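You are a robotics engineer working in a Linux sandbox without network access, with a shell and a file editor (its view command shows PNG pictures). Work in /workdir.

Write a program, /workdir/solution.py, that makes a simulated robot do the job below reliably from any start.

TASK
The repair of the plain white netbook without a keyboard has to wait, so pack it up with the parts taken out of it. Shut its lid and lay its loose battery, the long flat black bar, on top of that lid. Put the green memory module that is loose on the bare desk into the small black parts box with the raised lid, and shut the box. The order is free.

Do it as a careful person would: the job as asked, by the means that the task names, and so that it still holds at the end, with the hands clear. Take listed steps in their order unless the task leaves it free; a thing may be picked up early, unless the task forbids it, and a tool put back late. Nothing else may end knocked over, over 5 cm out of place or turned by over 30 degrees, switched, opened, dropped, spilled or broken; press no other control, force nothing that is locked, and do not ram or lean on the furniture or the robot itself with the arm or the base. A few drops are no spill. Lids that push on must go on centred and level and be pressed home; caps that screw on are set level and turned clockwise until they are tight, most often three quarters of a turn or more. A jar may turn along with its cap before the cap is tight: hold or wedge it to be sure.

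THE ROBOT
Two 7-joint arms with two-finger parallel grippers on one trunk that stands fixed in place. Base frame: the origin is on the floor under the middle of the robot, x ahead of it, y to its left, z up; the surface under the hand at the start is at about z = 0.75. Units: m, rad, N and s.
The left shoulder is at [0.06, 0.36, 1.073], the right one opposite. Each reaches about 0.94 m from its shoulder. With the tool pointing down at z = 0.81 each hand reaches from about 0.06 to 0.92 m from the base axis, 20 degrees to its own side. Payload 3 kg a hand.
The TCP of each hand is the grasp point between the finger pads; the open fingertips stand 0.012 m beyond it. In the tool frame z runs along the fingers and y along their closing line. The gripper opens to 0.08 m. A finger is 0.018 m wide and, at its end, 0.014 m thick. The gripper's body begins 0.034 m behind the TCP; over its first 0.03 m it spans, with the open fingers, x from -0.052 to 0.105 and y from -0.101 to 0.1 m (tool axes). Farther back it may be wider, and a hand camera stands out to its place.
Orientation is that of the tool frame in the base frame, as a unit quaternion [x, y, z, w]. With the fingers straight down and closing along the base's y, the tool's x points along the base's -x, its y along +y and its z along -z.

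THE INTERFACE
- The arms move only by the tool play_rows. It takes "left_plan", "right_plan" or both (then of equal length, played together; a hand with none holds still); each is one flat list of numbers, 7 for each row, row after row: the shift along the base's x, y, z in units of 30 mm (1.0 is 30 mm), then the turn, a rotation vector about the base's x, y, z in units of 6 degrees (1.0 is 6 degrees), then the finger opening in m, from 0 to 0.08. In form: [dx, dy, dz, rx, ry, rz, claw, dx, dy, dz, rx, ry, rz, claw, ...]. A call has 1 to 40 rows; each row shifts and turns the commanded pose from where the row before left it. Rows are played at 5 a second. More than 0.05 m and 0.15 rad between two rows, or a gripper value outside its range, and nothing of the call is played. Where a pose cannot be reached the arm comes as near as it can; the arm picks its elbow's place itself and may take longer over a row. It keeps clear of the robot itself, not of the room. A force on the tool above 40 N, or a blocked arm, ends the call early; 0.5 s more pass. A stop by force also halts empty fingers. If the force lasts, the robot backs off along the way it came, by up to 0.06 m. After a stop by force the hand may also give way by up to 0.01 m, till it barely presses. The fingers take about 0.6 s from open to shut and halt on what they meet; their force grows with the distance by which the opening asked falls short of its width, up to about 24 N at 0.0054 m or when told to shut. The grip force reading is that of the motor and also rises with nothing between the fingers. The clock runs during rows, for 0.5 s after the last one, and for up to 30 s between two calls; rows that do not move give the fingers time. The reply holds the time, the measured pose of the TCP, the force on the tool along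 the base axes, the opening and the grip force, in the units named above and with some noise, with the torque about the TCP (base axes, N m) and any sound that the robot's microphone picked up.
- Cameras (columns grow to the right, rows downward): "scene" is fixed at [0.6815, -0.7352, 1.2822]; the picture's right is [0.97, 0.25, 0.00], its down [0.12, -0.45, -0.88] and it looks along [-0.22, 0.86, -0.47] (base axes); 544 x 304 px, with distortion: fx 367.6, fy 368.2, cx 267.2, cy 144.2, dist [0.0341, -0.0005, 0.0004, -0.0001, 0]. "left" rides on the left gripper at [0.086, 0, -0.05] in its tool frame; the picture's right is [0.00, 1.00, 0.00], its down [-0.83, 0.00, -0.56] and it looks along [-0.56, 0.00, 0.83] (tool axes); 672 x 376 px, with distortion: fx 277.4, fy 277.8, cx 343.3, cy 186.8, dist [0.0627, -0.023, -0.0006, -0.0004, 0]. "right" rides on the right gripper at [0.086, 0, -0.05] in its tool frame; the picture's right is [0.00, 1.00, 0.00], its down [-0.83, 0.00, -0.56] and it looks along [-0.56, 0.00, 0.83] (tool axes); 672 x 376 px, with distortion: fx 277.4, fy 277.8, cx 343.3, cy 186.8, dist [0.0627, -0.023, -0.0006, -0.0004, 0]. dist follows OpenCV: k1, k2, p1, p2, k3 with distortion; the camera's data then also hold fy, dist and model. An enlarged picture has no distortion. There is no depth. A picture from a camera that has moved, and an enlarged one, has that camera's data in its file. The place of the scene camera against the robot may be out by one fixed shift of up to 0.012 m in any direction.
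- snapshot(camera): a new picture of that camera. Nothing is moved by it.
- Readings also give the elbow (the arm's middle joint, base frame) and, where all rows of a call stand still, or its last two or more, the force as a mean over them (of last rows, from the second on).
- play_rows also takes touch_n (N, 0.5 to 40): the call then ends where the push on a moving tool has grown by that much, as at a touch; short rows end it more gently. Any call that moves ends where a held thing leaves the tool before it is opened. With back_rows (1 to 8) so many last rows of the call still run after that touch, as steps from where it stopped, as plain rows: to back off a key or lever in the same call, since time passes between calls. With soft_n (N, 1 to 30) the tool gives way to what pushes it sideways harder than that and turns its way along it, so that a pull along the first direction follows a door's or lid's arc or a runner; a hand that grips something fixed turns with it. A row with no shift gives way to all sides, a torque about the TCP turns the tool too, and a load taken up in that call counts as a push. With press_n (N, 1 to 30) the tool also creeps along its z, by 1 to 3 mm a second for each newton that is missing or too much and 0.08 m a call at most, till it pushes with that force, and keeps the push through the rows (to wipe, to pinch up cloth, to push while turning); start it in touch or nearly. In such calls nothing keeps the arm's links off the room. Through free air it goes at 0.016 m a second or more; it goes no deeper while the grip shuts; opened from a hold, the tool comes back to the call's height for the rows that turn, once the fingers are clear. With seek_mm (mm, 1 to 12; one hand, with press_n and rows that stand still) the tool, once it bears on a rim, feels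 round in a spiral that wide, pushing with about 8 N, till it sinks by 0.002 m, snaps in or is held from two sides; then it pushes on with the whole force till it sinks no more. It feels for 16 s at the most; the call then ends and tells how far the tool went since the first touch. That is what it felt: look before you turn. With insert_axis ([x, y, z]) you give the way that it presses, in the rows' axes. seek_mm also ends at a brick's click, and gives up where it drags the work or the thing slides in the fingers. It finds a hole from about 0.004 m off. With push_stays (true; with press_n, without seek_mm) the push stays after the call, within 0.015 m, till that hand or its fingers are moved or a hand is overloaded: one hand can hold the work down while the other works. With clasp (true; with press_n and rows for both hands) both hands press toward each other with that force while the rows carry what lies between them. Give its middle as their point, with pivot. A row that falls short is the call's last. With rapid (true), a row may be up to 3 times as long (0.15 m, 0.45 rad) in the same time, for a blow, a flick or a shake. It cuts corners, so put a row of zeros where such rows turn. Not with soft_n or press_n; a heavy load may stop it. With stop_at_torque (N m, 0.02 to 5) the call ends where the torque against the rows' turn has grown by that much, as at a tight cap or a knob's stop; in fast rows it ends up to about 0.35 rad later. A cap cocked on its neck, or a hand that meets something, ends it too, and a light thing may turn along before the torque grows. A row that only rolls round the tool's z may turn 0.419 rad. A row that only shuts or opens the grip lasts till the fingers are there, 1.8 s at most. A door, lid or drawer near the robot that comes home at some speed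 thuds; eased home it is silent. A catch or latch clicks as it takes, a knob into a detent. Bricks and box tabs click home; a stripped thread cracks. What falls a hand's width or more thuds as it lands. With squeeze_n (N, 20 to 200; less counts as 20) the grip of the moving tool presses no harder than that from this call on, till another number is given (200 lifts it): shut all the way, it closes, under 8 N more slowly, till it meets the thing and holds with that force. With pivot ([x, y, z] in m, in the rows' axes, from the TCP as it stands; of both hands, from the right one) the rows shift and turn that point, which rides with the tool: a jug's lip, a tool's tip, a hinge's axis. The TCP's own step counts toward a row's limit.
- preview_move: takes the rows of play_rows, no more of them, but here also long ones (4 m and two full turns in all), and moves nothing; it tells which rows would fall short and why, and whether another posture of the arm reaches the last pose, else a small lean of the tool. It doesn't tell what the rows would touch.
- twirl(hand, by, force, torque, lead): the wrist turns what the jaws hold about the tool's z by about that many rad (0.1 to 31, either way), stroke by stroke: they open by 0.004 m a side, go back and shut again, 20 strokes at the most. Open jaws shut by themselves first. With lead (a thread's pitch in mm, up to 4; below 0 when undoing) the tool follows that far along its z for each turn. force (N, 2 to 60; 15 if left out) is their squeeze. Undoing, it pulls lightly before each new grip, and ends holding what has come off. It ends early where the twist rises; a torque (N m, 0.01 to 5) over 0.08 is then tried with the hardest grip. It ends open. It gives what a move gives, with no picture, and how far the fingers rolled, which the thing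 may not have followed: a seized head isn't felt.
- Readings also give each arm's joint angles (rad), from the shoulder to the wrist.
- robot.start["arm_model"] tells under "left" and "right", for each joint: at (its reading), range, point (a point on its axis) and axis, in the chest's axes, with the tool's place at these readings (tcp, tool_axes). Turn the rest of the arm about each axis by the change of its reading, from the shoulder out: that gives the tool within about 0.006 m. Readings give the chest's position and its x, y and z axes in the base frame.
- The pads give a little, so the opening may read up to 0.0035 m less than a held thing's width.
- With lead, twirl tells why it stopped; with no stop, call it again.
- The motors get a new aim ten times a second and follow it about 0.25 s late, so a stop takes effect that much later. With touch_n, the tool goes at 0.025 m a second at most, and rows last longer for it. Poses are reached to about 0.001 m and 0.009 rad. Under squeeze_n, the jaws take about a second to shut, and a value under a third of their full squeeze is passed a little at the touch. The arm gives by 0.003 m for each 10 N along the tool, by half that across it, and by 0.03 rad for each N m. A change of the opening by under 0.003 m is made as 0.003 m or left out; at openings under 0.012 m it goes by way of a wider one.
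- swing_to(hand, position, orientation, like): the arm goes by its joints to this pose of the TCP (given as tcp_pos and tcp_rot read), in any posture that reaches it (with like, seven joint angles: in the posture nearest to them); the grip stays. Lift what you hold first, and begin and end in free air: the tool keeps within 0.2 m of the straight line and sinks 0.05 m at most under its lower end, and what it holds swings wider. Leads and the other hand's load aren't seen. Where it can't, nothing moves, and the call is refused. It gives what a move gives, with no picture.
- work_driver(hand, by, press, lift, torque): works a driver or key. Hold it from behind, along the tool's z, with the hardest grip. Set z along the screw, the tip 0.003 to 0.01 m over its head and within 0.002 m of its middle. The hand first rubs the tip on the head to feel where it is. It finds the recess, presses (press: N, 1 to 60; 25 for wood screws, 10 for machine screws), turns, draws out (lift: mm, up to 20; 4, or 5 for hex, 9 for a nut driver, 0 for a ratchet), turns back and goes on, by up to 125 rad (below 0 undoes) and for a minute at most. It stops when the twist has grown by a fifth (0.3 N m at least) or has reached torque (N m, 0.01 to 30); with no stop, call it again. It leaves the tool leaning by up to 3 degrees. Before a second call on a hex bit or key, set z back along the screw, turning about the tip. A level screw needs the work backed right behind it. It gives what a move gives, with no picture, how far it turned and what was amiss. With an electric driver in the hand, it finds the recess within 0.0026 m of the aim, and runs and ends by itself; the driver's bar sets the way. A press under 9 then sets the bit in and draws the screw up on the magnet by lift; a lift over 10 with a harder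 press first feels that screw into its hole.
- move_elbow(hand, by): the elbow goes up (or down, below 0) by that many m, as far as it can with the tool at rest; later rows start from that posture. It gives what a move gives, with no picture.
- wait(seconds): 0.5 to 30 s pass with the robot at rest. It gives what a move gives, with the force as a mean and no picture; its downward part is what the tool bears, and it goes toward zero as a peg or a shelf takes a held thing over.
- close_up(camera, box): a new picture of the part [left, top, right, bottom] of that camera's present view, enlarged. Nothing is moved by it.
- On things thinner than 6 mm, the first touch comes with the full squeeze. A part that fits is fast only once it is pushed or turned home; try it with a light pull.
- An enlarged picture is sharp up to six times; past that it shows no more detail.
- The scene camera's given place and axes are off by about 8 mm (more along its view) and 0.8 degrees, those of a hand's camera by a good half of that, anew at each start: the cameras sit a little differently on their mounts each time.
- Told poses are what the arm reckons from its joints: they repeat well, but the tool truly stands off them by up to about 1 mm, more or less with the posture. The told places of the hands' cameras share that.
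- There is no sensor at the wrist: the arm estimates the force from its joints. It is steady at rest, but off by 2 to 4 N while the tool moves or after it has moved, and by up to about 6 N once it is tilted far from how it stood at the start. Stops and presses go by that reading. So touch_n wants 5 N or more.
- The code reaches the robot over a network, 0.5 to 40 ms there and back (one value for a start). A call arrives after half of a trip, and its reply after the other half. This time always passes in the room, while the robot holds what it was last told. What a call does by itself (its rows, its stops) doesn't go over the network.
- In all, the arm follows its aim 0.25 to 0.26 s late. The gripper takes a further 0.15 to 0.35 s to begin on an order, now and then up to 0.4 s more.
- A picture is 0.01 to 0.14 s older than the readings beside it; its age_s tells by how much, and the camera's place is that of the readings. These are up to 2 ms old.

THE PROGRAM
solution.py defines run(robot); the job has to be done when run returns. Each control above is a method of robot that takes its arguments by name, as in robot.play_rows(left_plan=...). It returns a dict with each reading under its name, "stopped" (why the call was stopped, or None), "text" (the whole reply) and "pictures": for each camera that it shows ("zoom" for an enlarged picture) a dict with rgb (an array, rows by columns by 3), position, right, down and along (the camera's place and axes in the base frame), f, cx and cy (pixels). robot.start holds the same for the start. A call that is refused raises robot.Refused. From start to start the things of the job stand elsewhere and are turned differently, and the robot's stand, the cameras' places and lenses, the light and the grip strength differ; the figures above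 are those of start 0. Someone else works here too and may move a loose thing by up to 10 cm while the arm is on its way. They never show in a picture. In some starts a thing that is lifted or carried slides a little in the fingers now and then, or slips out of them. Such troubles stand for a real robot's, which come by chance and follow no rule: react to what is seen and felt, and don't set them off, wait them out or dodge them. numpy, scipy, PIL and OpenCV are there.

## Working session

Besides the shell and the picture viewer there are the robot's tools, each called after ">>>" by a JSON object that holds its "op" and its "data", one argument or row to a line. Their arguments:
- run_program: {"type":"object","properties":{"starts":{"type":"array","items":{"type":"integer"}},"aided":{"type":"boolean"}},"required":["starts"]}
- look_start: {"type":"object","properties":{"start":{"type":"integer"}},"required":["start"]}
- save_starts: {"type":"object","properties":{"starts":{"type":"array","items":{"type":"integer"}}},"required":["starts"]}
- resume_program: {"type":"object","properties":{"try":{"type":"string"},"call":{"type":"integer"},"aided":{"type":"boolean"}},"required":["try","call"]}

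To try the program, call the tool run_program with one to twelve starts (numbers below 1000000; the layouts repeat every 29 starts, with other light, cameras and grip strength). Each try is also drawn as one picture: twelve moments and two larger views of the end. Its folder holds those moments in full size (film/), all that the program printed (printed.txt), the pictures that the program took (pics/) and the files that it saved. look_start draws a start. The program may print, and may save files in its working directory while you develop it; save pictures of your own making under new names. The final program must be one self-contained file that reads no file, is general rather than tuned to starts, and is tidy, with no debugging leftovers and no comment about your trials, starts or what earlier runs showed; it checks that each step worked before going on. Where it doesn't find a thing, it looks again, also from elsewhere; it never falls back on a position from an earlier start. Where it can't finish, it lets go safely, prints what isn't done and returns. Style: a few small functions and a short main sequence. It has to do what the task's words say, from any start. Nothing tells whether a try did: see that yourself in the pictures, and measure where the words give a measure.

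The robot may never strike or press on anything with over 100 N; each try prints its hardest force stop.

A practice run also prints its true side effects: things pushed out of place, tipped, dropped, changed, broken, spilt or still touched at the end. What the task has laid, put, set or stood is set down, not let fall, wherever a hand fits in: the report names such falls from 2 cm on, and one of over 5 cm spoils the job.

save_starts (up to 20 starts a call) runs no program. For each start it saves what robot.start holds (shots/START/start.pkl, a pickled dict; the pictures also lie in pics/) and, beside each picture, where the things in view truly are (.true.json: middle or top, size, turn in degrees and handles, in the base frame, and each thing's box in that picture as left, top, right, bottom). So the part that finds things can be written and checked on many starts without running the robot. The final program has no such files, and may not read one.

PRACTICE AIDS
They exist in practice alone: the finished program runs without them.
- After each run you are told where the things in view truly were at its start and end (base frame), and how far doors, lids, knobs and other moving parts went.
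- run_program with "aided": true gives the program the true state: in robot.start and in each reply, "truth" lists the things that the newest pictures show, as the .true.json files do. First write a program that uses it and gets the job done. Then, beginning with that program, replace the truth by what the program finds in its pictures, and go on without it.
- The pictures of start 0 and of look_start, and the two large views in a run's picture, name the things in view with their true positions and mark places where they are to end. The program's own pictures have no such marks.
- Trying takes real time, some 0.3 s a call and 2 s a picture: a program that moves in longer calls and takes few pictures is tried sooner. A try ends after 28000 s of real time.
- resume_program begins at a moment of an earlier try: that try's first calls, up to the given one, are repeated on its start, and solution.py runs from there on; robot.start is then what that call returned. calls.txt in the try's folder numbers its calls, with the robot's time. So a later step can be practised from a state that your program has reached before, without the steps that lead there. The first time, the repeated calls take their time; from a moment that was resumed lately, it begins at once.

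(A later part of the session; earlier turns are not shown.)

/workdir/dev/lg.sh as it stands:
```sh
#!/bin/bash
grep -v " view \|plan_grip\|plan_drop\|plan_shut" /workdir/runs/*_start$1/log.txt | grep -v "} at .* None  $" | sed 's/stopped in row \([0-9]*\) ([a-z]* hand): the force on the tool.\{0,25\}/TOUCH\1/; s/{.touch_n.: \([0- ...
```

>>> {"op": "run_program", "data": {
  "starts": [604,605,606,607,608,609,615,616,617,622,625,629]
}}

```text
start 604: the program ran to its end; ended at 443 s after 137 calls; force stops 0; side effects: none; picture: runs/029_start604/film.png
truly, at the start (base frame, m): plain netbook lid middle [0.448, 0.272, 0.843], turned to 134.3 degrees (shut 0.0, open 115.0); netbook battery middle [0.55, -0.225, 0.759], turned 0.0 degrees; plain netbook middle [0.32, 0.202, 0.761], turned -61.0 degrees; memory module middle [0.34, -0.15, 0.752], turned -90.0 degrees; parts box middle [0.805, -0.005, 0.766], turned 4.0 degrees; parts box lid middle [0.799, 0.063, 0.836], turned to 101.9 degrees (shut 0.0, open 105.0); volume dial middle [0.678, 0.322, 0.869], turned to 60.0 degrees (shut 0.0, open 240.0); mode switch middle [0.705, 0.329, 0.866], slid to 0.0 (shut 0.0, open 0.018); disc lid middle [0.689, 0.232, 0.865], turned to -0.0 degrees (shut 0.0, open 80.0); tuning dial middle [0.678, 0.142, 0.869], turned to 60.0 degrees (shut 0.0, open 240.0); carrying handle middle [0.754, 0.232, 0.85], turned to -0.0 degrees (shut 0.0, open 90.0); play button middle [0.706, 0.144, 0.863], slid to -0.0 (shut 0.0, open 0.002); cd radio middle [0.682, 0.232, 0.806], turned -90.0 degrees; stickered netbook lid middle [0.498, -0.032, 0.782], turned to -0.0 degrees (shut 0.0, open 115.0); stickered netbook top cover middle [0.493, -0.033, 0.765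], turned -80.0 degrees; stickered netbook middle [0.505, -0.031, 0.762], turned -80.0 degrees
truly, at the end (base frame, m): plain netbook lid middle [0.318, 0.201, 0.783], turned to -0.0 degrees (shut 0.0, open 115.0); netbook battery middle [0.316, 0.2, 0.797], turned -42.0 degrees; plain netbook middle [0.318, 0.201, 0.761], turned -62.0 degrees; memory module middle [0.805, -0.006, 0.76], turned -87.0 degrees; parts box middle [0.798, -0.006, 0.766], turned 5.0 degrees; parts box lid middle [0.797, -0.006, 0.784], turned to -0.0 degrees (shut 0.0, open 105.0); toothbrush middle [0.392, -0.533, 0.756], turned 21.0 degrees; dusting brush middle [0.368, -0.481, 0.756], turned 23.0 degrees; long flat screwdriver middle [0.434, -0.566, 0.763], turned 30.0 degrees; charging plug middle [0.586, -0.46, 0.756], turned 8.0 degrees; screw tin middle [0.393, -0.285, 0.764], turned -90.0 degrees; volume dial middle [0.678, 0.322, 0.869], turned to 60.0 degrees (shut 0.0, open 240.0); precision screwdriver middle [0.58, -0.334, 0.761], turned -90.0 degrees; voltage dial middle [0.723, -0.471, 0.842], turned to 0.0 degrees (shut 0.0, open 240.0); spare netbook keyboard middle [0.335, -0.78, 0.752], turned -86.0 degrees; mode switch middle [0.705, 0.329, 0.866], slid to 0.0 (shut 0.0, open 0.018)
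truly, parts that move: plain netbook lid turns from 0 (shut) to 115 (open) degrees: 134.3 at the start, -0 to 134.3 on the way, -0 at the end; parts box lid turns from 0 (shut) to 105 (open) degrees: 101.9 at the start, -0 to 101.9 on the way, -0 at the end; volume dial turns from 0 (shut) to 240 (open) degrees: 60 at the start, 60 to 60 on the way, 60 at the end; mode switch slides from 0 (shut) to 18 (open) mm: 0 at the start, 0 to 0 on the way, 0 at the end; disc lid turns from 0 (shut) to 80 (open) degrees: -0 at the start, -0 to -0 on the way, -0 at the end; tuning dial turns from 0 (shut) to 240 (open) degrees: 60 at the start, 60 to 60 on the way, 60 at the end; carrying handle turns from 0 (shut) to 90 (open) degrees: -0 at the start, -0 to -0 on the way, -0 at the end; play button slides from 0 (shut) to 2 (open) mm: -0 at the start, -0 to -0 on the way, -0 at the end

start 605: the program ran to its end; ended at 431 s after 135 calls; force stops 0; side effects: none; picture: runs/029_start605/film.png
truly, at the start (base frame, m): plain netbook lid middle [0.448, 0.272, 0.843], turned to 134.3 degrees (shut 0.0, open 115.0); netbook battery middle [0.55, -0.225, 0.759], turned 0.0 degrees; plain netbook middle [0.32, 0.202, 0.761], turned -61.0 degrees; memory module middle [0.34, -0.15, 0.752], turned -90.0 degrees; parts box middle [0.748, -0.056, 0.765], turned -175.0 degrees; parts box lid middle [0.754, -0.122, 0.835], turned to 100.0 degrees (shut 0.0, open 105.0); volume dial middle [0.678, 0.322, 0.869], turned to 60.0 degrees (shut 0.0, open 240.0); mode switch middle [0.705, 0.329, 0.866], slid to 0.0 (shut 0.0, open 0.018); disc lid middle [0.689, 0.232, 0.865], turned to -0.0 degrees (shut 0.0, open 80.0); tuning dial middle [0.678, 0.142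, 0.869], turned to 60.0 degrees (shut 0.0, open 240.0); carrying handle middle [0.754, 0.232, 0.85], turned to -0.0 degrees (shut 0.0, open 90.0); play button middle [0.706, 0.144, 0.863], slid to -0.0 (shut 0.0, open 0.002); cd radio middle [0.682, 0.232, 0.806], turned -90.0 degrees; power supply switch middle [0.721, -0.397, 0.837], turned to -12.0 degrees (shut -12.0, open 12.0); cross bit middle [0.58, -0.265, 0.758], turned -90.0 degrees; voltage dial middle [0.723, -0.472, 0.842], turned to 0.0 degrees (shut 0.0, open 240.0)
truly, at the end (base frame, m): plain netbook lid middle [0.318, 0.2, 0.783], turned to -0.0 degrees (shut 0.0, open 115.0); netbook battery middle [0.318, 0.197, 0.797], turned -41.0 degrees; plain netbook middle [0.318, 0.2, 0.761], turned -62.0 degrees; memory module middle [0.749, -0.057, 0.759], turned -84.0 degrees; parts box middle [0.749, -0.056, 0.765], turned -174.0 degrees; parts box lid middle [0.749, -0.055, 0.783], turned to -0.0 degrees (shut 0.0, open 105.0); toothbrush middle [0.392, -0.533, 0.756], turned 21.0 degrees; dusting brush middle [0.368, -0.481, 0.756], turned 23.0 degrees; long flat screwdriver middle [0.434, -0.566, 0.763], turned 30.0 degrees; charging plug middle [0.586, -0.46, 0.756], turned 8.0 degrees; screw tin middle [0.393, -0.286, 0.764], turned -90.0 degrees; volume dial middle [0.678, 0.322, 0.869], turned to 60.0 degrees (shut 0.0, open 240.0); precision screwdriver middle [0.58, -0.334, 0.761], turned -90.0 degrees; voltage dial middle [0.723, -0.472, 0.842], turned to 0.0 degrees (shut 0.0, open 240.0); spare netbook keyboard middle [0.335, -0.78, 0.752], turned -86.0 degrees; power supply switch middle [0.721, -0.397, 0.837], turned to -12.0 degrees (shut -12.0, open 12.0)
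truly, parts that move: plain netbook lid turns from 0 (shut) to 115 (open) degrees: 134.3 at the start, -0 to 134.3 on the way, -0 at the end; parts box lid turns from 0 (shut) to 105 (open) degrees: 100 at the start, -0 to 100.1 on the way, -0 at the end; volume dial turns from 0 (shut) to 240 (open) degrees: 60 at the start, 60 to 60 on the way, 60 at the end; mode switch slides from 0 (shut) to 18 (open) mm: 0 at the start, 0 to 0 on the way, 0 at the end; disc lid turns from 0 (shut) to 80 (open) degrees: -0 at the start, -0 to -0 on the way, -0 at the end; tuning dial turns from 0 (shut) to 240 (open) degrees: 60 at the start, 60 to 60 on the way, 60 at the end; carrying handle turns from 0 (shut) to 90 (open) degrees: -0 at the start, -0 to -0 on the way, -0 at the end; play button slides from 0 (shut) to 2 (open) mm: -0 at the start, -0 to -0 on the way, -0 at the end

start 606: the program ran to its end; ended at 434 s after 135 calls; force stops 0; side effects: none; picture: runs/029_start606/film.png
truly, at the start (base frame, m): plain netbook lid middle [0.448, 0.272, 0.843], turned to 134.3 degrees (shut 0.0, open 115.0); netbook battery middle [0.55, -0.225, 0.759], turned 0.0 degrees; plain netbook middle [0.32, 0.202, 0.761], turned -61.0 degrees; memory module middle [0.34, -0.15, 0.752], turned -90.0 degrees; parts box middle [0.837, -0.055, 0.767], turned -132.0 degrees; parts box lid middle [0.887, -0.102, 0.838], turned to 104.0 degrees (shut 0.0, open 105.0); volume dial middle [0.678, 0.322, 0.869], turned to 60.0 degrees (shut 0.0, open 240.0); disc lid middle [0.689, 0.232, 0.865], turned to -0.0 degrees (shut 0.0, open 80.0); mode switch middle [0.705, 0.329, 0.866], slid to 0.0 (shut 0.0, open 0.018); tuning dial middle [0.678, 0.142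, 0.869], turned to 60.0 degrees (shut 0.0, open 240.0); cross bit middle [0.58, -0.265, 0.758], turned -90.0 degrees; play button middle [0.706, 0.144, 0.863], slid to -0.0 (shut 0.0, open 0.002); stickered netbook lid middle [0.498, -0.032, 0.782], turned to -0.0 degrees (shut 0.0, open 115.0); carrying handle middle [0.754, 0.232, 0.85], turned to -0.0 degrees (shut 0.0, open 90.0); stickered netbook top cover middle [0.493, -0.033, 0.765], turned -80.0 degrees; wire loop middle [0.688, -0.158, 0.752], turned -90.0 degrees
truly, at the end (base frame, m): plain netbook lid middle [0.318, 0.2, 0.783], turned to -0.0 degrees (shut 0.0, open 115.0); netbook battery middle [0.318, 0.198, 0.797], turned -41.0 degrees; plain netbook middle [0.319, 0.2, 0.761], turned -62.0 degrees; memory module middle [0.839, -0.053, 0.761], turned 145.0 degrees; parts box middle [0.833, -0.057, 0.767], turned -129.0 degrees; parts box lid middle [0.832, -0.057, 0.784], turned to -0.0 degrees (shut 0.0, open 105.0); toothbrush middle [0.392, -0.533, 0.756], turned 21.0 degrees; dusting brush middle [0.368, -0.481, 0.756], turned 23.0 degrees; long flat screwdriver middle [0.434, -0.566, 0.763], turned 30.0 degrees; charging plug middle [0.586, -0.46, 0.756], turned 8.0 degrees; screw tin middle [0.393, -0.286, 0.764], turned -90.0 degrees; volume dial middle [0.678, 0.322, 0.869], turned to 60.0 degrees (shut 0.0, open 240.0); precision screwdriver middle [0.58, -0.334, 0.761], turned -90.0 degrees; voltage dial middle [0.723, -0.472, 0.842], turned to 0.0 degrees (shut 0.0, open 240.0); spare netbook keyboard middle [0.335, -0.78, 0.752], turned -86.0 degrees; power supply switch middle [0.721, -0.397, 0.837], turned to -12.0 degrees (shut -12.0, open 12.0)
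truly, parts that move: plain netbook lid turns from 0 (shut) to 115 (open) degrees: 134.3 at the start, -0 to 134.3 on the way, -0 at the end; parts box lid turns from 0 (shut) to 105 (open) degrees: 104 at the start, -0 to 104.8 on the way, -0 at the end; volume dial turns from 0 (shut) to 240 (open) degrees: 60 at the start, 60 to 60 on the way, 60 at the end; disc lid turns from 0 (shut) to 80 (open) degrees: -0 at the start, -0 to -0 on the way, -0 at the end; mode switch slides from 0 (shut) to 18 (open) mm: 0 at the start, 0 to 0 on the way, 0 at the end; tuning dial turns from 0 (shut) to 240 (open) degrees: 60 at the start, 60 to 60 on the way, 60 at the end; play button slides from 0 (shut) to 2 (open) mm: -0 at the start, -0 to -0 on the way, -0 at the end; stickered netbook lid turns from 0 (shut) to 115 (open) degrees: -0 at the start, -0 to -0 on the way, -0 at the end

start 607: the program ran to its end; ended at 437 s after 135 calls; force stops 0; side effects: none; picture: runs/029_start607/film.png
truly, at the start (base frame, m): plain netbook lid middle [0.448, 0.272, 0.843], turned to 134.3 degrees (shut 0.0, open 115.0); netbook battery middle [0.55, -0.225, 0.759], turned 0.0 degrees; plain netbook middle [0.32, 0.202, 0.761], turned -61.0 degrees; memory module middle [0.34, -0.15, 0.752], turned -90.0 degrees; parts box middle [0.81, -0.062, 0.767], turned 157.0 degrees; parts box lid middle [0.783, -0.123, 0.836], turned to 99.9 degrees (shut 0.0, open 105.0); disc lid middle [0.689, 0.232, 0.865], turned to -0.0 degrees (shut 0.0, open 80.0); tuning dial middle [0.678, 0.142, 0.869], turned to 60.0 degrees (shut 0.0, open 240.0); volume dial middle [0.678, 0.322, 0.869], turned to 60.0 degrees (shut 0.0, open 240.0); plain netbook power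 button middle [0.428, 0.139, 0.776], slid to -0.0 (shut 0.0, open 0.001); stickered netbook lid middle [0.498, -0.032, 0.782], turned to -0.0 degrees (shut 0.0, open 115.0); play button middle [0.706, 0.144, 0.863], slid to -0.0 (shut 0.0, open 0.002); mode switch middle [0.705, 0.329, 0.866], slid to 0.0 (shut 0.0, open 0.018); stickered netbook top cover middle [0.493, -0.033, 0.765], turned -80.0 degrees; stickered netbook middle [0.505, -0.031, 0.762], turned -80.0 degrees; cross bit middle [0.58, -0.265, 0.758], turned -90.0 degrees
truly, at the end (base frame, m): plain netbook lid middle [0.318, 0.201, 0.783], turned to -0.0 degrees (shut 0.0, open 115.0); netbook battery middle [0.315, 0.2, 0.797], turned -41.0 degrees; plain netbook middle [0.318, 0.201, 0.761], turned -61.0 degrees; memory module middle [0.808, -0.06, 0.76], turned 44.0 degrees; parts box middle [0.806, -0.058, 0.767], turned 154.0 degrees; parts box lid middle [0.806, -0.058, 0.784], turned to -0.0 degrees (shut 0.0, open 105.0); toothbrush middle [0.392, -0.533, 0.756], turned 21.0 degrees; dusting brush middle [0.368, -0.481, 0.756], turned 23.0 degrees; long flat screwdriver middle [0.434, -0.566, 0.763], turned 30.0 degrees; charging plug middle [0.586, -0.46, 0.756], turned 8.0 degrees; screw tin middle [0.393, -0.286, 0.764], turned -90.0 degrees; volume dial middle [0.678, 0.322, 0.869], turned to 60.0 degrees (shut 0.0, open 240.0); precision screwdriver middle [0.58, -0.334, 0.761], turned -90.0 degrees; spare netbook keyboard middle [0.335, -0.78, 0.752], turned -86.0 degrees; power supply switch middle [0.721, -0.397, 0.837], turned to -12.0 degrees (shut -12.0, open 12.0)
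truly, parts that move: plain netbook lid turns from 0 (shut) to 115 (open) degrees: 134.3 at the start, -0 to 134.3 on the way, -0 at the end; parts box lid turns from 0 (shut) to 105 (open) degrees: 99.9 at the start, -0 to 99.9 on the way, -0 at the end; disc lid turns from 0 (shut) to 80 (open) degrees: -0 at the start, -0 to -0 on the way, -0 at the end; tuning dial turns from 0 (shut) to 240 (open) degrees: 60 at the start, 60 to 60 on the way, 60 at the end; volume dial turns from 0 (shut) to 240 (open) degrees: 60 at the start, 60 to 60 on the way, 60 at the end; plain netbook power button slides from 0 (shut) to 1 (open) mm: -0 at the start, -0 to -0 on the way, -0 at the end; stickered netbook lid turns from 0 (shut) to 115 (open) degrees: -0 at the start, -0 to -0 on the way, -0 at the end; play button slides from 0 (shut) to 2 (open) mm: -0 at the start, -0 to -0 on the way, -0 at the end

start 608: the program ran to its end; ended at 429 s after 135 calls; force stops 1, the hardest at 40 N; side effects: none; picture: runs/029_start608/film.png
truly, at the start (base frame, m): plain netbook lid middle [0.448, 0.272, 0.843], turned to 134.3 degrees (shut 0.0, open 115.0); netbook battery middle [0.55, -0.225, 0.759], turned 0.0 degrees; plain netbook middle [0.32, 0.202, 0.761], turned -61.0 degrees; memory module middle [0.34, -0.15, 0.752], turned -90.0 degrees; parts box middle [0.769, -0.024, 0.765], turned 42.0 degrees; parts box lid middle [0.725, 0.025, 0.835], turned to 100.0 degrees (shut 0.0, open 105.0); disc lid middle [0.689, 0.232, 0.865], turned to -0.0 degrees (shut 0.0, open 80.0); volume dial middle [0.678, 0.322, 0.869], turned to 60.0 degrees (shut 0.0, open 240.0); tuning dial middle [0.678, 0.142, 0.869], turned to 60.0 degrees (shut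 0.0, open 240.0); mode switch middle [0.705, 0.329, 0.866], slid to 0.0 (shut 0.0, open 0.018); play button middle [0.706, 0.144, 0.863], slid to -0.0 (shut 0.0, open 0.002); carrying handle middle [0.754, 0.232, 0.85], turned to -0.0 degrees (shut 0.0, open 90.0); power supply switch middle [0.721, -0.397, 0.837], turned to -12.0 degrees (shut -12.0, open 12.0); cd radio middle [0.682, 0.232, 0.806], turned -90.0 degrees; cross bit middle [0.58, -0.265, 0.758], turned -90.0 degrees; precision screwdriver middle [0.58, -0.334, 0.761], turned -90.0 degrees
truly, at the end (base frame, m): plain netbook lid middle [0.318, 0.2, 0.783], turned to -0.0 degrees (shut 0.0, open 115.0); netbook battery middle [0.318, 0.199, 0.797], turned -42.0 degrees; plain netbook middle [0.318, 0.199, 0.761], turned -62.0 degrees; memory module middle [0.767, -0.025, 0.759], turned -47.0 degrees; parts box middle [0.766, -0.028, 0.765], turned 41.0 degrees; parts box lid middle [0.766, -0.029, 0.783], turned to -0.0 degrees (shut 0.0, open 105.0); toothbrush middle [0.392, -0.533, 0.756], turned 21.0 degrees; dusting brush middle [0.368, -0.481, 0.756], turned 23.0 degrees; long flat screwdriver middle [0.434, -0.566, 0.763], turned 30.0 degrees; charging plug middle [0.586, -0.46, 0.756], turned 8.0 degrees; screw tin middle [0.393, -0.286, 0.764], turned -90.0 degrees; volume dial middle [0.678, 0.322, 0.869], turned to 60.0 degrees (shut 0.0, open 240.0); precision screwdriver middle [0.58, -0.334, 0.761], turned -90.0 degrees; voltage dial middle [0.723, -0.472, 0.842], turned to 0.0 degrees (shut 0.0, open 240.0); spare netbook keyboard middle [0.335, -0.78, 0.752], turned -86.0 degrees; mode switch middle [0.705, 0.329, 0.866], slid to 0.0 (shut 0.0, open 0.018)
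truly, parts that move: plain netbook lid turns from 0 (shut) to 115 (open) degrees: 134.3 at the start, -0 to 134.3 on the way, -0 at the end; parts box lid turns from 0 (shut) to 105 (open) degrees: 100 at the start, -0 to 100.1 on the way, -0 at the end; disc lid turns from 0 (shut) to 80 (open) degrees: -0 at the start, -0 to -0 on the way, -0 at the end; volume dial turns from 0 (shut) to 240 (open) degrees: 60 at the start, 60 to 60 on the way, 60 at the end; tuning dial turns from 0 (shut) to 240 (open) degrees: 60 at the start, 60 to 60 on the way, 60 at the end; mode switch slides from 0 (shut) to 18 (open) mm: 0 at the start, 0 to 0 on the way, 0 at the end; play button slides from 0 (shut) to 2 (open) mm: -0 at the start, -0 to -0 on the way, -0 at the end; carrying handle turns from 0 (shut) to 90 (open) degrees: -0 at the start, -0 to -0 on the way, -0 at the end

start 609: the program ran to its end; ended at 529 s after 166 calls; force stops 0; side effects: none; picture: runs/029_start609/film.png
truly, at the start (base frame, m): plain netbook lid middle [0.448, 0.272, 0.843], turned to 134.3 degrees (shut 0.0, open 115.0); netbook battery middle [0.55, -0.225, 0.759], turned 0.0 degrees; plain netbook middle [0.32, 0.202, 0.761], turned -61.0 degrees; memory module middle [0.34, -0.15, 0.752], turned -90.0 degrees; parts box middle [0.734, -0.015, 0.765], turned 65.0 degrees; parts box lid middle [0.674, 0.013, 0.835], turned to 100.0 degrees (shut 0.0, open 105.0); disc lid middle [0.689, 0.232, 0.865], turned to -0.0 degrees (shut 0.0, open 80.0); volume dial middle [0.678, 0.322, 0.869], turned to 60.0 degrees (shut 0.0, open 240.0); tuning dial middle [0.678, 0.142, 0.869], turned to 60.0 degrees (shut 0.0, open 240.0); mode switch middle [0.705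, 0.329, 0.866], slid to 0.0 (shut 0.0, open 0.018); play button middle [0.706, 0.144, 0.863], slid to -0.0 (shut 0.0, open 0.002); carrying handle middle [0.754, 0.232, 0.85], turned to -0.0 degrees (shut 0.0, open 90.0); cd radio middle [0.682, 0.232, 0.806], turned -90.0 degrees; power supply switch middle [0.721, -0.397, 0.837], turned to -12.0 degrees (shut -12.0, open 12.0); cross bit middle [0.58, -0.265, 0.758], turned -90.0 degrees; precision screwdriver middle [0.58, -0.334, 0.761], turned -90.0 degrees
truly, at the end (base frame, m): plain netbook lid middle [0.318, 0.2, 0.783], turned to -0.0 degrees (shut 0.0, open 115.0); netbook battery middle [0.315, 0.201, 0.797], turned -41.0 degrees; plain netbook middle [0.318, 0.2, 0.761], turned -62.0 degrees; memory module middle [0.736, -0.014, 0.759], turned 154.0 degrees; parts box middle [0.739, -0.009, 0.765], turned 66.0 degrees; parts box lid middle [0.739, -0.009, 0.783], turned to -0.0 degrees (shut 0.0, open 105.0); toothbrush middle [0.392, -0.533, 0.756], turned 21.0 degrees; dusting brush middle [0.368, -0.481, 0.756], turned 23.0 degrees; long flat screwdriver middle [0.434, -0.566, 0.763], turned 30.0 degrees; rubber pad middle [0.405, -0.314, 0.753], turned -5.0 degrees; charging plug middle [0.586, -0.46, 0.756], turned 8.0 degrees; screw tin middle [0.393, -0.286, 0.764], turned -90.0 degrees; volume dial middle [0.678, 0.322, 0.869], turned to 60.0 degrees (shut 0.0, open 240.0); precision screwdriver middle [0.58, -0.334, 0.761], turned -90.0 degrees; voltage dial middle [0.723, -0.472, 0.842], turned to 0.0 degrees (shut 0.0, open 240.0); spare netbook keyboard middle [0.335, -0.78, 0.752], turned -86.0 degrees
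truly, parts that move: plain netbook lid turns from 0 (shut) to 115 (open) degrees: 134.3 at the start, -0 to 134.3 on the way, -0 at the end; parts box lid turns from 0 (shut) to 105 (open) degrees: 100 at the start, -0 to 100.1 on the way, -0 at the end; disc lid turns from 0 (shut) to 80 (open) degrees: -0 at the start, -0 to -0 on the way, -0 at the end; volume dial turns from 0 (shut) to 240 (open) degrees: 60 at the start, 60 to 60 on the way, 60 at the end; tuning dial turns from 0 (shut) to 240 (open) degrees: 60 at the start, 60 to 60 on the way, 60 at the end; mode switch slides from 0 (shut) to 18 (open) mm: 0 at the start, 0 to 0 on the way, 0 at the end; play button slides from 0 (shut) to 2 (open) mm: -0 at the start, -0 to -0 on the way, -0 at the end; carrying handle turns from 0 (shut) to 90 (open) degrees: -0 at the start, -0 to -0 on the way, -0 at the end
Setback: the right hand lost what it held

start 615: the program ran to its end; ended at 436 s after 135 calls; force stops 0; side effects: none; picture: runs/029_start615/film.png
truly, at the start (base frame, m): plain netbook lid middle [0.448, 0.272, 0.843], turned to 134.3 degrees (shut 0.0, open 115.0); netbook battery middle [0.55, -0.225, 0.759], turned 0.0 degrees; plain netbook middle [0.32, 0.202, 0.761], turned -61.0 degrees; memory module middle [0.34, -0.15, 0.752], turned -90.0 degrees; parts box middle [0.783, -0.054, 0.765], turned 92.0 degrees; parts box lid middle [0.717, -0.056, 0.835], turned to 100.0 degrees (shut 0.0, open 105.0); volume dial middle [0.678, 0.322, 0.869], turned to 60.0 degrees (shut 0.0, open 240.0); disc lid middle [0.689, 0.232, 0.865], turned to -0.0 degrees (shut 0.0, open 80.0); tuning dial middle [0.678, 0.142, 0.869], turned to 60.0 degrees (shut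 0.0, open 240.0); power supply switch middle [0.721, -0.396, 0.837], turned to -12.0 degrees (shut -12.0, open 12.0); mode switch middle [0.705, 0.329, 0.866], slid to 0.0 (shut 0.0, open 0.018); play button middle [0.706, 0.144, 0.863], slid to -0.0 (shut 0.0, open 0.002); plain netbook power button middle [0.428, 0.14, 0.776], slid to -0.0 (shut 0.0, open 0.001); voltage dial middle [0.723, -0.471, 0.842], turned to 0.0 degrees (shut 0.0, open 240.0); cd radio middle [0.682, 0.232, 0.806], turned -90.0 degrees; bench power supply middle [0.755, -0.362, 0.792], turned -91.0 degrees
truly, at the end (base frame, m): plain netbook lid middle [0.318, 0.2, 0.783], turned to -0.0 degrees (shut 0.0, open 115.0); netbook battery middle [0.315, 0.199, 0.797], turned 98.0 degrees; plain netbook middle [0.318, 0.2, 0.761], turned -61.0 degrees; memory module middle [0.785, -0.055, 0.759], turned 2.0 degrees; parts box middle [0.783, -0.058, 0.765], turned 91.0 degrees; parts box lid middle [0.784, -0.058, 0.783], turned to -0.0 degrees (shut 0.0, open 105.0); toothbrush middle [0.392, -0.533, 0.756], turned 21.0 degrees; dusting brush middle [0.368, -0.481, 0.756], turned 23.0 degrees; long flat screwdriver middle [0.434, -0.566, 0.763], turned 30.0 degrees; charging plug middle [0.586, -0.46, 0.756], turned 8.0 degrees; screw tin middle [0.393, -0.285, 0.764], turned -90.0 degrees; volume dial middle [0.678, 0.322, 0.869], turned to 60.0 degrees (shut 0.0, open 240.0); precision screwdriver middle [0.58, -0.334, 0.761], turned -90.0 degrees; voltage dial middle [0.723, -0.471, 0.842], turned to 0.0 degrees (shut 0.0, open 240.0); spare netbook keyboard middle [0.335, -0.78, 0.752], turned -86.0 degrees; power supply switch middle [0.721, -0.396, 0.837], turned to -12.0 degrees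 (shut -12.0, open 12.0)
truly, parts that move: plain netbook lid turns from 0 (shut) to 115 (open) degrees: 134.3 at the start, -0 to 134.3 on the way, -0 at the end; parts box lid turns from 0 (shut) to 105 (open) degrees: 100 at the start, -0 to 100.1 on the way, -0 at the end; volume dial turns from 0 (shut) to 240 (open) degrees: 60 at the start, 60 to 60 on the way, 60 at the end; disc lid turns from 0 (shut) to 80 (open) degrees: -0 at the start, -0 to -0 on the way, -0 at the end; tuning dial turns from 0 (shut) to 240 (open) degrees: 60 at the start, 60 to 60 on the way, 60 at the end; power supply switch turns from -12 (shut) to 12 (open) degrees: -12 at the start, -12 to -12 on the way, -12 at the end; mode switch slides from 0 (shut) to 18 (open) mm: 0 at the start, 0 to 0 on the way, 0 at the end; play button slides from 0 (shut) to 2 (open) mm: -0 at the start, -0 to -0 on the way, -0 at the end

start 616: the program ran to its end; ended at 503 s after 157 calls; force stops 0; side effects: none; picture: runs/029_start616/film.png
truly, at the start (base frame, m): plain netbook lid middle [0.498, 0.322, 0.843], turned to 134.3 degrees (shut 0.0, open 115.0); netbook battery middle [0.6, -0.175, 0.759], turned 0.0 degrees; plain netbook middle [0.37, 0.252, 0.761], turned -61.0 degrees; memory module middle [0.39, -0.1, 0.752], turned -90.0 degrees; parts box middle [0.831, 0.012, 0.765], turned 173.0 degrees; parts box lid middle [0.823, -0.054, 0.835], turned to 100.0 degrees (shut 0.0, open 105.0); volume dial middle [0.728, 0.372, 0.869], turned to 60.0 degrees (shut 0.0, open 240.0); disc lid middle [0.739, 0.282, 0.865], turned to -0.0 degrees (shut 0.0, open 80.0); mode switch middle [0.755, 0.379, 0.866], slid to 0.0 (shut 0.0, open 0.018);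 tuning dial middle [0.728, 0.192, 0.869], turned to 60.0 degrees (shut 0.0, open 240.0); play button middle [0.756, 0.194, 0.863], slid to -0.0 (shut 0.0, open 0.002); cd radio middle [0.732, 0.282, 0.806], turned -90.0 degrees; carrying handle middle [0.804, 0.282, 0.85], turned to -0.0 degrees (shut 0.0, open 90.0); stickered netbook lid middle [0.548, 0.018, 0.782], turned to -0.0 degrees (shut 0.0, open 115.0); stickered netbook top cover middle [0.543, 0.017, 0.765], turned -80.0 degrees; plain netbook top cover middle [0.365, 0.249, 0.765], turned -61.0 degrees
truly, at the end (base frame, m): plain netbook lid middle [0.368, 0.251, 0.783], turned to -0.0 degrees (shut 0.0, open 115.0); netbook battery middle [0.369, 0.25, 0.797], turned -40.0 degrees; plain netbook middle [0.369, 0.251, 0.761], turned -61.0 degrees; memory module middle [0.837, 0.01, 0.759], turned -83.0 degrees; parts box middle [0.822, 0.01, 0.765], turned 172.0 degrees; parts box lid middle [0.822, 0.011, 0.783], turned to -0.0 degrees (shut 0.0, open 105.0); toothbrush middle [0.442, -0.483, 0.756], turned 21.0 degrees; dusting brush middle [0.418, -0.431, 0.756], turned 23.0 degrees; long flat screwdriver middle [0.484, -0.516, 0.763], turned 30.0 degrees; spare netbook keyboard middle [0.385, -0.73, 0.752], turned -86.0 degrees; plain netbook top cover middle [0.364, 0.248, 0.765], turned -61.0 degrees; charging plug middle [0.636, -0.41, 0.756], turned 8.0 degrees; volume dial middle [0.728, 0.372, 0.869], turned to 60.0 degrees (shut 0.0, open 240.0); carton flap middle [0.631, -0.793, 0.848], turned to -0.0 degrees (shut 0.0, open 120.0); screw tin middle [0.443, -0.236, 0.764], turned -90.0 degrees
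truly, parts that move: plain netbook lid turns from 0 (shut) to 115 (open) degrees: 134.3 at the start, -0 to 134.3 on the way, -0 at the end; parts box lid turns from 0 (shut) to 105 (open) degrees: 100 at the start, -0 to 100.1 on the way, -0 at the end; volume dial turns from 0 (shut) to 240 (open) degrees: 60 at the start, 60 to 60 on the way, 60 at the end; disc lid turns from 0 (shut) to 80 (open) degrees: -0 at the start, -0 to -0 on the way, -0 at the end; mode switch slides from 0 (shut) to 18 (open) mm: 0 at the start, 0 to 0 on the way, 0 at the end; tuning dial turns from 0 (shut) to 240 (open) degrees: 60 at the start, 60 to 60 on the way, 60 at the end; play button slides from 0 (shut) to 2 (open) mm: -0 at the start, -0 to -0 on the way, -0 at the end; carrying handle turns from 0 (shut) to 90 (open) degrees: -0 at the start, -0 to -0 on the way, -0 at the end
Setback: a finger came down on something near the battery

start 617: the program ran to its end; ended at 503 s after 160 calls; force stops 0; side effects: none; picture: runs/029_start617/film.png
truly, at the start (base frame, m): plain netbook lid middle [0.498, 0.272, 0.843], turned to 134.3 degrees (shut 0.0, open 115.0); netbook battery middle [0.6, -0.225, 0.759], turned 0.0 degrees; plain netbook middle [0.37, 0.202, 0.761], turned -61.0 degrees; memory module middle [0.39, -0.15, 0.752], turned -90.0 degrees; parts box middle [0.848, -0.02, 0.767], turned 45.0 degrees; parts box lid middle [0.801, 0.028, 0.835], turned to 99.0 degrees (shut 0.0, open 105.0); tuning dial middle [0.728, 0.142, 0.869], turned to 60.0 degrees (shut 0.0, open 240.0); disc lid middle [0.739, 0.232, 0.865], turned to -0.0 degrees (shut 0.0, open 80.0); volume dial middle [0.728, 0.322, 0.869], turned to 60.0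 degrees (shut 0.0, open 240.0); play button middle [0.756, 0.144, 0.863], slid to -0.0 (shut 0.0, open 0.002); mode switch middle [0.755, 0.329, 0.866], slid to 0.0 (shut 0.0, open 0.018); plain netbook power button middle [0.478, 0.139, 0.776], slid to -0.0 (shut 0.0, open 0.001); screw tin middle [0.443, -0.286, 0.764], turned -90.0 degrees; rubber pad middle [0.455, -0.314, 0.753], turned -5.0 degrees; precision screwdriver middle [0.63, -0.334, 0.761], turned -90.0 degrees; cd radio middle [0.732, 0.232, 0.806], turned -90.0 degrees
truly, at the end (base frame, m): plain netbook lid middle [0.368, 0.2, 0.783], turned to -0.0 degrees (shut 0.0, open 115.0); netbook battery middle [0.365, 0.201, 0.797], turned -42.0 degrees; plain netbook middle [0.368, 0.2, 0.761], turned -61.0 degrees; memory module middle [0.854, -0.02, 0.76], turned -21.0 degrees; parts box middle [0.845, -0.023, 0.766], turned 48.0 degrees; parts box lid middle [0.844, -0.024, 0.784], turned to -0.0 degrees (shut 0.0, open 105.0); toothbrush middle [0.442, -0.533, 0.756], turned 21.0 degrees; dusting brush middle [0.418, -0.481, 0.756], turned 23.0 degrees; long flat screwdriver middle [0.484, -0.566, 0.763], turned 30.0 degrees; screw tin middle [0.443, -0.286, 0.764], turned -90.0 degrees; charging plug middle [0.636, -0.46, 0.756], turned 8.0 degrees; spare netbook keyboard middle [0.385, -0.78, 0.752], turned -86.0 degrees
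truly, parts that move: plain netbook lid turns from 0 (shut) to 115 (open) degrees: 134.3 at the start, -0 to 134.3 on the way, -0 at the end; parts box lid turns from 0 (shut) to 105 (open) degrees: 99 at the start, -0 to 99 on the way, -0 at the end; tuning dial turns from 0 (shut) to 240 (open) degrees: 60 at the start, 60 to 60 on the way, 60 at the end; disc lid turns from 0 (shut) to 80 (open) degrees: -0 at the start, -0 to -0 on the way, -0 at the end; volume dial turns from 0 (shut) to 240 (open) degrees: 60 at the start, 60 to 60 on the way, 60 at the end; play button slides from 0 (shut) to 2 (open) mm: -0 at the start, -0 to -0 on the way, -0 at the end; mode switch slides from 0 (shut) to 18 (open) mm: 0 at the start, 0 to 0 on the way, 0 at the end; plain netbook power button slides from 0 (shut) to 1 (open) mm: -0 at the start, -0 to -0 on the way, -0 at the end
Setback: the right hand lost what it held

start 622: the program ran to its end; ended at 435 s after 135 calls; force stops 0; side effects: none; picture: runs/029_start622/film.png
truly, at the start (base frame, m): plain netbook lid middle [0.448, 0.272, 0.843], turned to 134.3 degrees (shut 0.0, open 115.0); netbook battery middle [0.55, -0.225, 0.759], turned 0.0 degrees; plain netbook middle [0.32, 0.202, 0.761], turned -61.0 degrees; memory module middle [0.34, -0.15, 0.752], turned -90.0 degrees; parts box middle [0.81, -0.024, 0.768], turned 60.0 degrees; parts box lid middle [0.748, 0.012, 0.833], turned to 100.8 degrees (shut 0.0, open 105.0); power supply switch middle [0.721, -0.397, 0.837], turned to -12.0 degrees (shut -12.0, open 12.0); volume dial middle [0.678, 0.322, 0.869], turned to 60.0 degrees (shut 0.0, open 240.0); disc lid middle [0.689, 0.232, 0.865], turned to -0.0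 degrees (shut 0.0, open 80.0); cross bit middle [0.58, -0.265, 0.758], turned -90.0 degrees; tuning dial middle [0.678, 0.142, 0.869], turned to 60.0 degrees (shut 0.0, open 240.0); wire loop middle [0.688, -0.158, 0.752], turned -90.0 degrees; mode switch middle [0.705, 0.329, 0.866], slid to 0.0 (shut 0.0, open 0.018); bench power supply middle [0.755, -0.362, 0.792], turned -91.0 degrees; precision screwdriver middle [0.58, -0.334, 0.761], turned -90.0 degrees; play button middle [0.706, 0.144, 0.863], slid to -0.0 (shut 0.0, open 0.002)
truly, at the end (base frame, m): plain netbook lid middle [0.318, 0.201, 0.783], turned to -0.0 degrees (shut 0.0, open 115.0); netbook battery middle [0.315, 0.201, 0.797], turned -41.0 degrees; plain netbook middle [0.318, 0.201, 0.761], turned -61.0 degrees; memory module middle [0.814, -0.014, 0.762], turned -27.0 degrees; parts box middle [0.809, -0.021, 0.768], turned 58.0 degrees; parts box lid middle [0.808, -0.021, 0.786], turned to -0.0 degrees (shut 0.0, open 105.0); toothbrush middle [0.392, -0.533, 0.756], turned 21.0 degrees; dusting brush middle [0.368, -0.481, 0.756], turned 23.0 degrees; long flat screwdriver middle [0.434, -0.566, 0.763], turned 30.0 degrees; charging plug middle [0.586, -0.46, 0.756], turned 8.0 degrees; screw tin middle [0.393, -0.286, 0.764], turned -90.0 degrees; volume dial middle [0.678, 0.322, 0.869], turned to 60.0 degrees (shut 0.0, open 240.0); precision screwdriver middle [0.58, -0.337, 0.761], turned -90.0 degrees; voltage dial middle [0.723, -0.472, 0.842], turned to 0.0 degrees (shut 0.0, open 240.0); spare netbook keyboard middle [0.335, -0.78, 0.752], turned -86.0 degrees; power supply switch middle [0.721, -0.397, 0.837], turned to -12.0 degrees (shut -12.0, open 12.0)
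truly, parts that move: plain netbook lid turns from 0 (shut) to 115 (open) degrees: 134.3 at the start, -0 to 134.3 on the way, -0 at the end; parts box lid turns from 0 (shut) to 105 (open) degrees: 100.8 at the start, -0 to 103.1 on the way, -0 at the end; power supply switch turns from -12 (shut) to 12 (open) degrees: -12 at the start, -12 to -12 on the way, -12 at the end; volume dial turns from 0 (shut) to 240 (open) degrees: 60 at the start, 60 to 60 on the way, 60 at the end; disc lid turns from 0 (shut) to 80 (open) degrees: -0 at the start, -0 to -0 on the way, -0 at the end; tuning dial turns from 0 (shut) to 240 (open) degrees: 60 at the start, 60 to 60 on the way, 60 at the end; mode switch slides from 0 (shut) to 18 (open) mm: 0 at the start, 0 to 0 on the way, 0 at the end; play button slides from 0 (shut) to 2 (open) mm: -0 at the start, -0 to -0 on the way, -0 at the end

start 625: the program ran to its end; ended at 533 s after 169 calls; force stops 1, the hardest at 40 N; side effects: none; picture: runs/029_start625/film.png
truly, at the start (base frame, m): plain netbook lid middle [0.448, 0.272, 0.843], turned to 134.3 degrees (shut 0.0, open 115.0); netbook battery middle [0.55, -0.225, 0.759], turned 0.0 degrees; plain netbook middle [0.32, 0.202, 0.761], turned -61.0 degrees; memory module middle [0.34, -0.15, 0.752], turned -90.0 degrees; parts box middle [0.782, 0.006, 0.765], turned -2.0 degrees; parts box lid middle [0.785, 0.077, 0.834], turned to 105.0 degrees (shut 0.0, open 105.0); power supply switch middle [0.721, -0.396, 0.837], turned to -12.0 degrees (shut -12.0, open 12.0); bench power supply middle [0.755, -0.362, 0.792], turned -91.0 degrees; disc lid middle [0.689, 0.232, 0.865], turned to -0.0 degrees (shut 0.0, open 80.0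); tuning dial middle [0.678, 0.142, 0.869], turned to 60.0 degrees (shut 0.0, open 240.0); volume dial middle [0.678, 0.322, 0.869], turned to 60.0 degrees (shut 0.0, open 240.0); voltage dial middle [0.723, -0.471, 0.842], turned to 0.0 degrees (shut 0.0, open 240.0); cross bit middle [0.58, -0.265, 0.758], turned -90.0 degrees; precision screwdriver middle [0.58, -0.334, 0.761], turned -90.0 degrees; wire loop middle [0.688, -0.158, 0.752], turned -90.0 degrees; mode switch middle [0.705, 0.329, 0.866], slid to 0.0 (shut 0.0, open 0.018)
truly, at the end (base frame, m): plain netbook lid middle [0.318, 0.2, 0.783], turned to -0.0 degrees (shut 0.0, open 115.0); netbook battery middle [0.317, 0.199, 0.797], turned -41.0 degrees; plain netbook middle [0.318, 0.2, 0.761], turned -61.0 degrees; memory module middle [0.782, 0.005, 0.759], turned -92.0 degrees; parts box middle [0.776, 0.006, 0.765], turned -4.0 degrees; parts box lid middle [0.776, 0.005, 0.783], turned to -0.0 degrees (shut 0.0, open 105.0); toothbrush middle [0.392, -0.533, 0.756], turned 21.0 degrees; dusting brush middle [0.368, -0.481, 0.756], turned 23.0 degrees; long flat screwdriver middle [0.434, -0.566, 0.763], turned 30.0 degrees; charging plug middle [0.586, -0.46, 0.756], turned 8.0 degrees; screw tin middle [0.393, -0.285, 0.764], turned -90.0 degrees; volume dial middle [0.678, 0.322, 0.869], turned to 60.0 degrees (shut 0.0, open 240.0); precision screwdriver middle [0.58, -0.335, 0.761], turned -90.0 degrees; voltage dial middle [0.723, -0.471, 0.842], turned to 0.0 degrees (shut 0.0, open 240.0); spare netbook keyboard middle [0.335, -0.78, 0.752], turned -86.0 degrees; mode switch middle [0.705, 0.329, 0.866], slid to 0.0 (shut 0.0, open 0.018)
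truly, parts that move: plain netbook lid turns from 0 (shut) to 115 (open) degrees: 134.3 at the start, -0 to 134.3 on the way, -0 at the end; parts box lid turns from 0 (shut) to 105 (open) degrees: 105 at the start, -0 to 105 on the way, -0 at the end; power supply switch turns from -12 (shut) to 12 (open) degrees: -12 at the start, -12 to -12 on the way, -12 at the end; disc lid turns from 0 (shut) to 80 (open) degrees: -0 at the start, -0 to -0 on the way, -0 at the end; tuning dial turns from 0 (shut) to 240 (open) degrees: 60 at the start, 60 to 60 on the way, 60 at the end; volume dial turns from 0 (shut) to 240 (open) degrees: 60 at the start, 60 to 60 on the way, 60 at the end; voltage dial turns from 0 (shut) to 240 (open) degrees: 0 at the start, 0 to 0 on the way, 0 at the end; mode switch slides from 0 (shut) to 18 (open) mm: 0 at the start, 0 to 0 on the way, 0 at the end
Setback: the memory module is not in the fingers

start 629: the program ran to its end; ended at 628 s after 199 calls; force stops 0; side effects: none; picture: runs/029_start629/film.png
truly, at the start (base frame, m): plain netbook lid middle [0.498, 0.322, 0.843], turned to 134.3 degrees (shut 0.0, open 115.0); netbook battery middle [0.6, -0.175, 0.759], turned 0.0 degrees; plain netbook middle [0.37, 0.252, 0.761], turned -61.0 degrees; memory module middle [0.39, -0.1, 0.752], turned -90.0 degrees; parts box middle [0.795, 0.04, 0.765], turned -170.0 degrees; parts box lid middle [0.807, -0.025, 0.835], turned to 100.0 degrees (shut 0.0, open 105.0); power supply switch middle [0.771, -0.347, 0.837], turned to -12.0 degrees (shut -12.0, open 12.0); cross bit middle [0.63, -0.215, 0.758], turned -90.0 degrees; tuning dial middle [0.728, 0.192, 0.869], turned to 60.0 degrees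 (shut 0.0, open 240.0); disc lid middle [0.739, 0.282, 0.865], turned to -0.0 degrees (shut 0.0, open 80.0); precision screwdriver middle [0.63, -0.284, 0.761], turned -90.0 degrees; volume dial middle [0.728, 0.372, 0.869], turned to 60.0 degrees (shut 0.0, open 240.0); play button middle [0.756, 0.194, 0.863], slid to -0.0 (shut 0.0, open 0.002); plain netbook power button middle [0.478, 0.189, 0.776], slid to -0.0 (shut 0.0, open 0.001); voltage dial middle [0.773, -0.422, 0.842], turned to 0.0 degrees (shut 0.0, open 240.0); screw tin middle [0.443, -0.236, 0.764], turned -90.0 degrees
truly, at the end (base frame, m): plain netbook lid middle [0.368, 0.25, 0.783], turned to -0.0 degrees (shut 0.0, open 115.0); netbook battery middle [0.369, 0.249, 0.797], turned -41.0 degrees; plain netbook middle [0.369, 0.25, 0.761], turned -62.0 degrees; memory module middle [0.807, 0.046, 0.759], turned -103.0 degrees; parts box middle [0.792, 0.043, 0.765], turned -169.0 degrees; parts box lid middle [0.792, 0.043, 0.783], turned to -0.0 degrees (shut 0.0, open 105.0); toothbrush middle [0.442, -0.483, 0.756], turned 21.0 degrees; dusting brush middle [0.418, -0.431, 0.756], turned 23.0 degrees; long flat screwdriver middle [0.484, -0.516, 0.763], turned 30.0 degrees; spare netbook keyboard middle [0.385, -0.73, 0.752], turned -86.0 degrees; plain netbook top cover middle [0.364, 0.248, 0.765], turned -62.0 degrees; charging plug middle [0.636, -0.41, 0.756], turned 8.0 degrees; volume dial middle [0.728, 0.372, 0.869], turned to 60.0 degrees (shut 0.0, open 240.0); carton flap middle [0.631, -0.793, 0.848], turned to -0.0 degrees (shut 0.0, open 120.0); screw tin middle [0.443, -0.236, 0.764], turned -90.0 degrees
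truly, parts that move: plain netbook lid turns from 0 (shut) to 115 (open) degrees: 134.3 at the start, -0 to 134.3 on the way, -0 at the end; parts box lid turns from 0 (shut) to 105 (open) degrees: 100 at the start, -0 to 100.3 on the way, -0 at the end; power supply switch turns from -12 (shut) to 12 (open) degrees: -12 at the start, -12 to -12 on the way, -12 at the end; tuning dial turns from 0 (shut) to 240 (open) degrees: 60 at the start, 60 to 60 on the way, 60 at the end; disc lid turns from 0 (shut) to 80 (open) degrees: -0 at the start, -0 to -0 on the way, -0 at the end; volume dial turns from 0 (shut) to 240 (open) degrees: 60 at the start, 60 to 60 on the way, 60 at the end; play button slides from 0 (shut) to 2 (open) mm: -0 at the start, -0 to -0 on the way, -0 at the end; plain netbook power button slides from 0 (shut) to 1 (open) mm: -0 at the start, -0 to -0 on the way, -0 at the end
Setback: the memory module is not in the fingers
Setback: the left hand lost what it held
```

```bash
cd /workdir/dev; grep -h "passed its" ../runs/0{23,24,29}*/log.txt | cut -c1-150; for s in 609 617 625 629; do echo == $s; ./lg.sh $s 140 | grep -B1 -A6 "SLIP\|PRINT" | grep -v "find netbook\|find box\|tn10" | head -12; done; cat mc0.txt mc1.txt
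```

```text
  401 play right t 304.6 {'touch_n': 6} at [ 0.343 -0.158  0.763  1.576  0.001  0.001] F [0.6, 0.7, 0.1] open 0.0539 stopped in row 12 (right hand): t
  374 play right t 309.6 {} at [ 0.342 -0.161  0.765  1.564  0.003 -0.   ] F [-0.6, 1.0, 1.9] open 0.0304 stopped in row 1 (right hand): the force on 
  401 play right t 312.1 {} at [ 0.444 -0.138  0.767  1.128 -0.086 -0.187] F [-0.1, -1.2, 0.3] open 0.0 stopped in row 1 (right hand): the force on th
  132 play left t 109.2 {'touch_n': 12} at [ 0.32   0.198  0.801  0.641 -0.028  0.022] F [-2.1, 3.9, 1.7] open 0.0094 stopped in row 12 (left hand): t
  527 play right t 409.6 {'touch_n': 6} at [ 0.327 -0.084  0.762  1.559  0.001 -0.001] F [-0.3, 0.4, -0.6] open 0.054 stopped in row 12 (right hand): 
  424 play right t 313.3 {'touch_n': 6} at [ 0.342 -0.16   0.762  1.574  0.    -0.   ] F [-0.2, -0.1, 0.8] open 0.054 stopped in row 11 (right hand): 
  151 play left t 106.1 {'touch_n': 12} at [ 0.321  0.2    0.801 -2.784 -0.026  0.02 ] F [-0.1, 3.1, -1.1] open 0.0094 stopped in row 13 (left hand): 
== 609
 442 picked right offset 0.010 opening 0.054 pitch 0.00 skew 0.00
 444 play right t 317.8 {} at [ 0.342 -0.159 0.776 1.574 0.003 0. ] F [0.4, -2.5, -1.4] open 0.0216 SLIP 
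 444 PRINT Setback: the right hand lost what it held
 503 find module 3 views r 0.13 -> 64 [ 0.343 -0.15 0.741 1.594 0. -0. 0. ]
 552 play left t 411.6 tn6 at [ 0.342 -0.14 0.762 -1.545 0. 0. ] F [0.5, 0.0, 0.9] open 0.0538 TOUCH12
 556 picked left offset 0.010 opening 0.054 pitch 0.00 skew 0.00
 569 play left t 429.8 tn6 at [ 0.742 -0.021 0.771 -3.58 -0.059 -0.054] F [0.6, -1.3, 0.1] open 0.03 TOUCH14
== 617
 262 picked right offset 0.000 opening 0.062 pitch 0.00 skew 0.00
 263 play right t 185.1 {} at [ 0.6 -0.23 0.808 -0.01 0.002 -0.002] F [1.9, -0.9, -1.8] open 0.0108 SLIP 
 263 PRINT Setback: the right hand lost what it held
 310 find battery 3 views r 0.13 -> 154 [ 0.6 -0.229 0.742 -0.017 0.002 0. -0. ]
 343 play right t 247.5 tn6 at [ 0.583 -0.232 0.762 3.124 -0.004 0. ] F [1.1, -1.4, -1.0] open 0.0619 TOUCH14
 347 picked right offset -0.018 opening 0.062 pitch 0.00 skew 0.00
 356 play right t 264.4 tn6 at [ 0.353 0.212 0.805 2.416 0.003 -0.014] F [0.7, -2.1, -1.6] open 0.046 TOUCH9
== 625
 486 PRINT Setback: the module is not in the fingers
 536 find module 3 views r 0.13 -> 65 [ 0.341 -0.149 0.729 1.57 0. -0. 0. ]
 592 play right t 404.9 tn6 at [ 0.341 -0.168 0.762 1.571 0.001 -0.001] F [0.2, 0.4, 1.5] open 0.0541 TOUCH12
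 595 picked right offset 0.019 opening 0.054 pitch 0.00 skew 0.00
 604 play right t 421.6 tn6 at [ 0.784 -0.013 0.772 1.533 0.094 0.038] F [-0.9, 0.8, 0.6] open 0.0299 TOUCH15
== 629
 481 PRINT Setback: the module is not in the fingers
 527 find module 3 views r 0.13 -> 24 [ 0.337 -0.158 0.736 1.602 0.001 0.001 0. ]
 585 play left t 418.6 tn6 at [ 0.337 -0.139 0.762 -1.541 0. 0. ] F [-0.9, -0.1, -1.4] open 0.0541 TOUCH13
 589 picked left offset 0.019 opening 0.054 pitch 0.00 skew 0.00
 591 play left t 427.4 {} at [ 0.411 -0.105 0.804 -1.524 0.022 0.026] F [-0.4, -1.3, -0.2] open 0.0117 SLIP 
 591 PRINT Setback: the left hand lost what it held
 626 find module 3 views r 0.13 -> 54 [ 0.381 -0.138 0.733 1.547 0.001 0.001 -0. ]
 650 play left t 513.6 tn6 at [ 0.38 -0.157 0.762 -1.602 -0. -0.006] F [-1.9, 1.5, 2.2] open 0.0537 TOUCH12
 654 picked left offset -0.019 opening 0.054 pitch 0.00 skew 0.00
 661 play left t 529.9 tn6 at [ 0.802 0.03 0.789 -1.804 0.12 -0.393] F [-1.3, -1.1, 4.2] open 0.0298 TOUCH12
 0 rows 25 bad 2 top 0.108 via -120 ooooOOi_________
 2 rows 28 bad 3 top 0.107 via  150 ooooooOOI_________
 4 rows 24 bad 4 top 0.075 via -150 oOOoOI__________
 6 rows 29 bad 6 top 0.158 via -120 ooooooOOOIIIi________
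 8 rows 25 bad 6 top 0.089 via -150 ooOooOIIII_______
10 rows 25 bad 4 top 0.069 via -120 ooOoooOIIii_______
12 rows 23 bad 0 top 0.065 via -150 ooooo_o_________
14 rows 28 bad 8 top 0.116 via  -90 oooOOOOOOIIi________
16 rows 24 bad 0 top 0.073 via -135 oooooo__________
18 rows 35 bad 1 top 0.078 via  165 oooooooooooo_O__________
20 rows 23 bad 6 top 0.098 via -150 ooOOIIII_______
22 rows 22 bad 3 top 0.074 via -150 oOOIiii_______
24 rows 25 bad 4 top 0.074 via -150 oOOOooO__________
26 rows 27 bad 0 top 0.068 via -169 ooooooo__iii_______
28 rows 25 bad 5 top 0.086 via -135 ooOOOIO__________
 1 rows 33 bad 0 top 0.075 via -120 ooooooooooo__o_________
 3 rows 25 bad 2 top 0.096 via -120 ooooOO___________
 5 rows 23 bad 0 top 0.066 via -150 ooooo_________
 7 rows 24 bad 5 top 0.084 via  180 oOOOOIiii_______
 9 rows 22 bad 3 top 0.068 via -135 oOOoIii_______
11 rows 24 bad 2 top 0.071 via -150 ooOoooO_________
13 rows 27 bad 7 top 0.113 via -120 oooOOOOOII_________
15 rows 27 bad 6 top 0.126 via -105 oooOOOOIIii________
17 rows 30 bad 6 top 0.162 via -150 oooooOOOOIiiI_______
19 rows 25 bad 3 top 0.080 via -168 oOOoooO__________
21 rows 23 bad 0 top 0.072 via -150 oooooiii_______
23 rows 28 bad 7 top 0.139 via  -90 oooOOOOOII_________
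25 rows 23 bad 2 top 0.078 via -167 ooOOo__________
```

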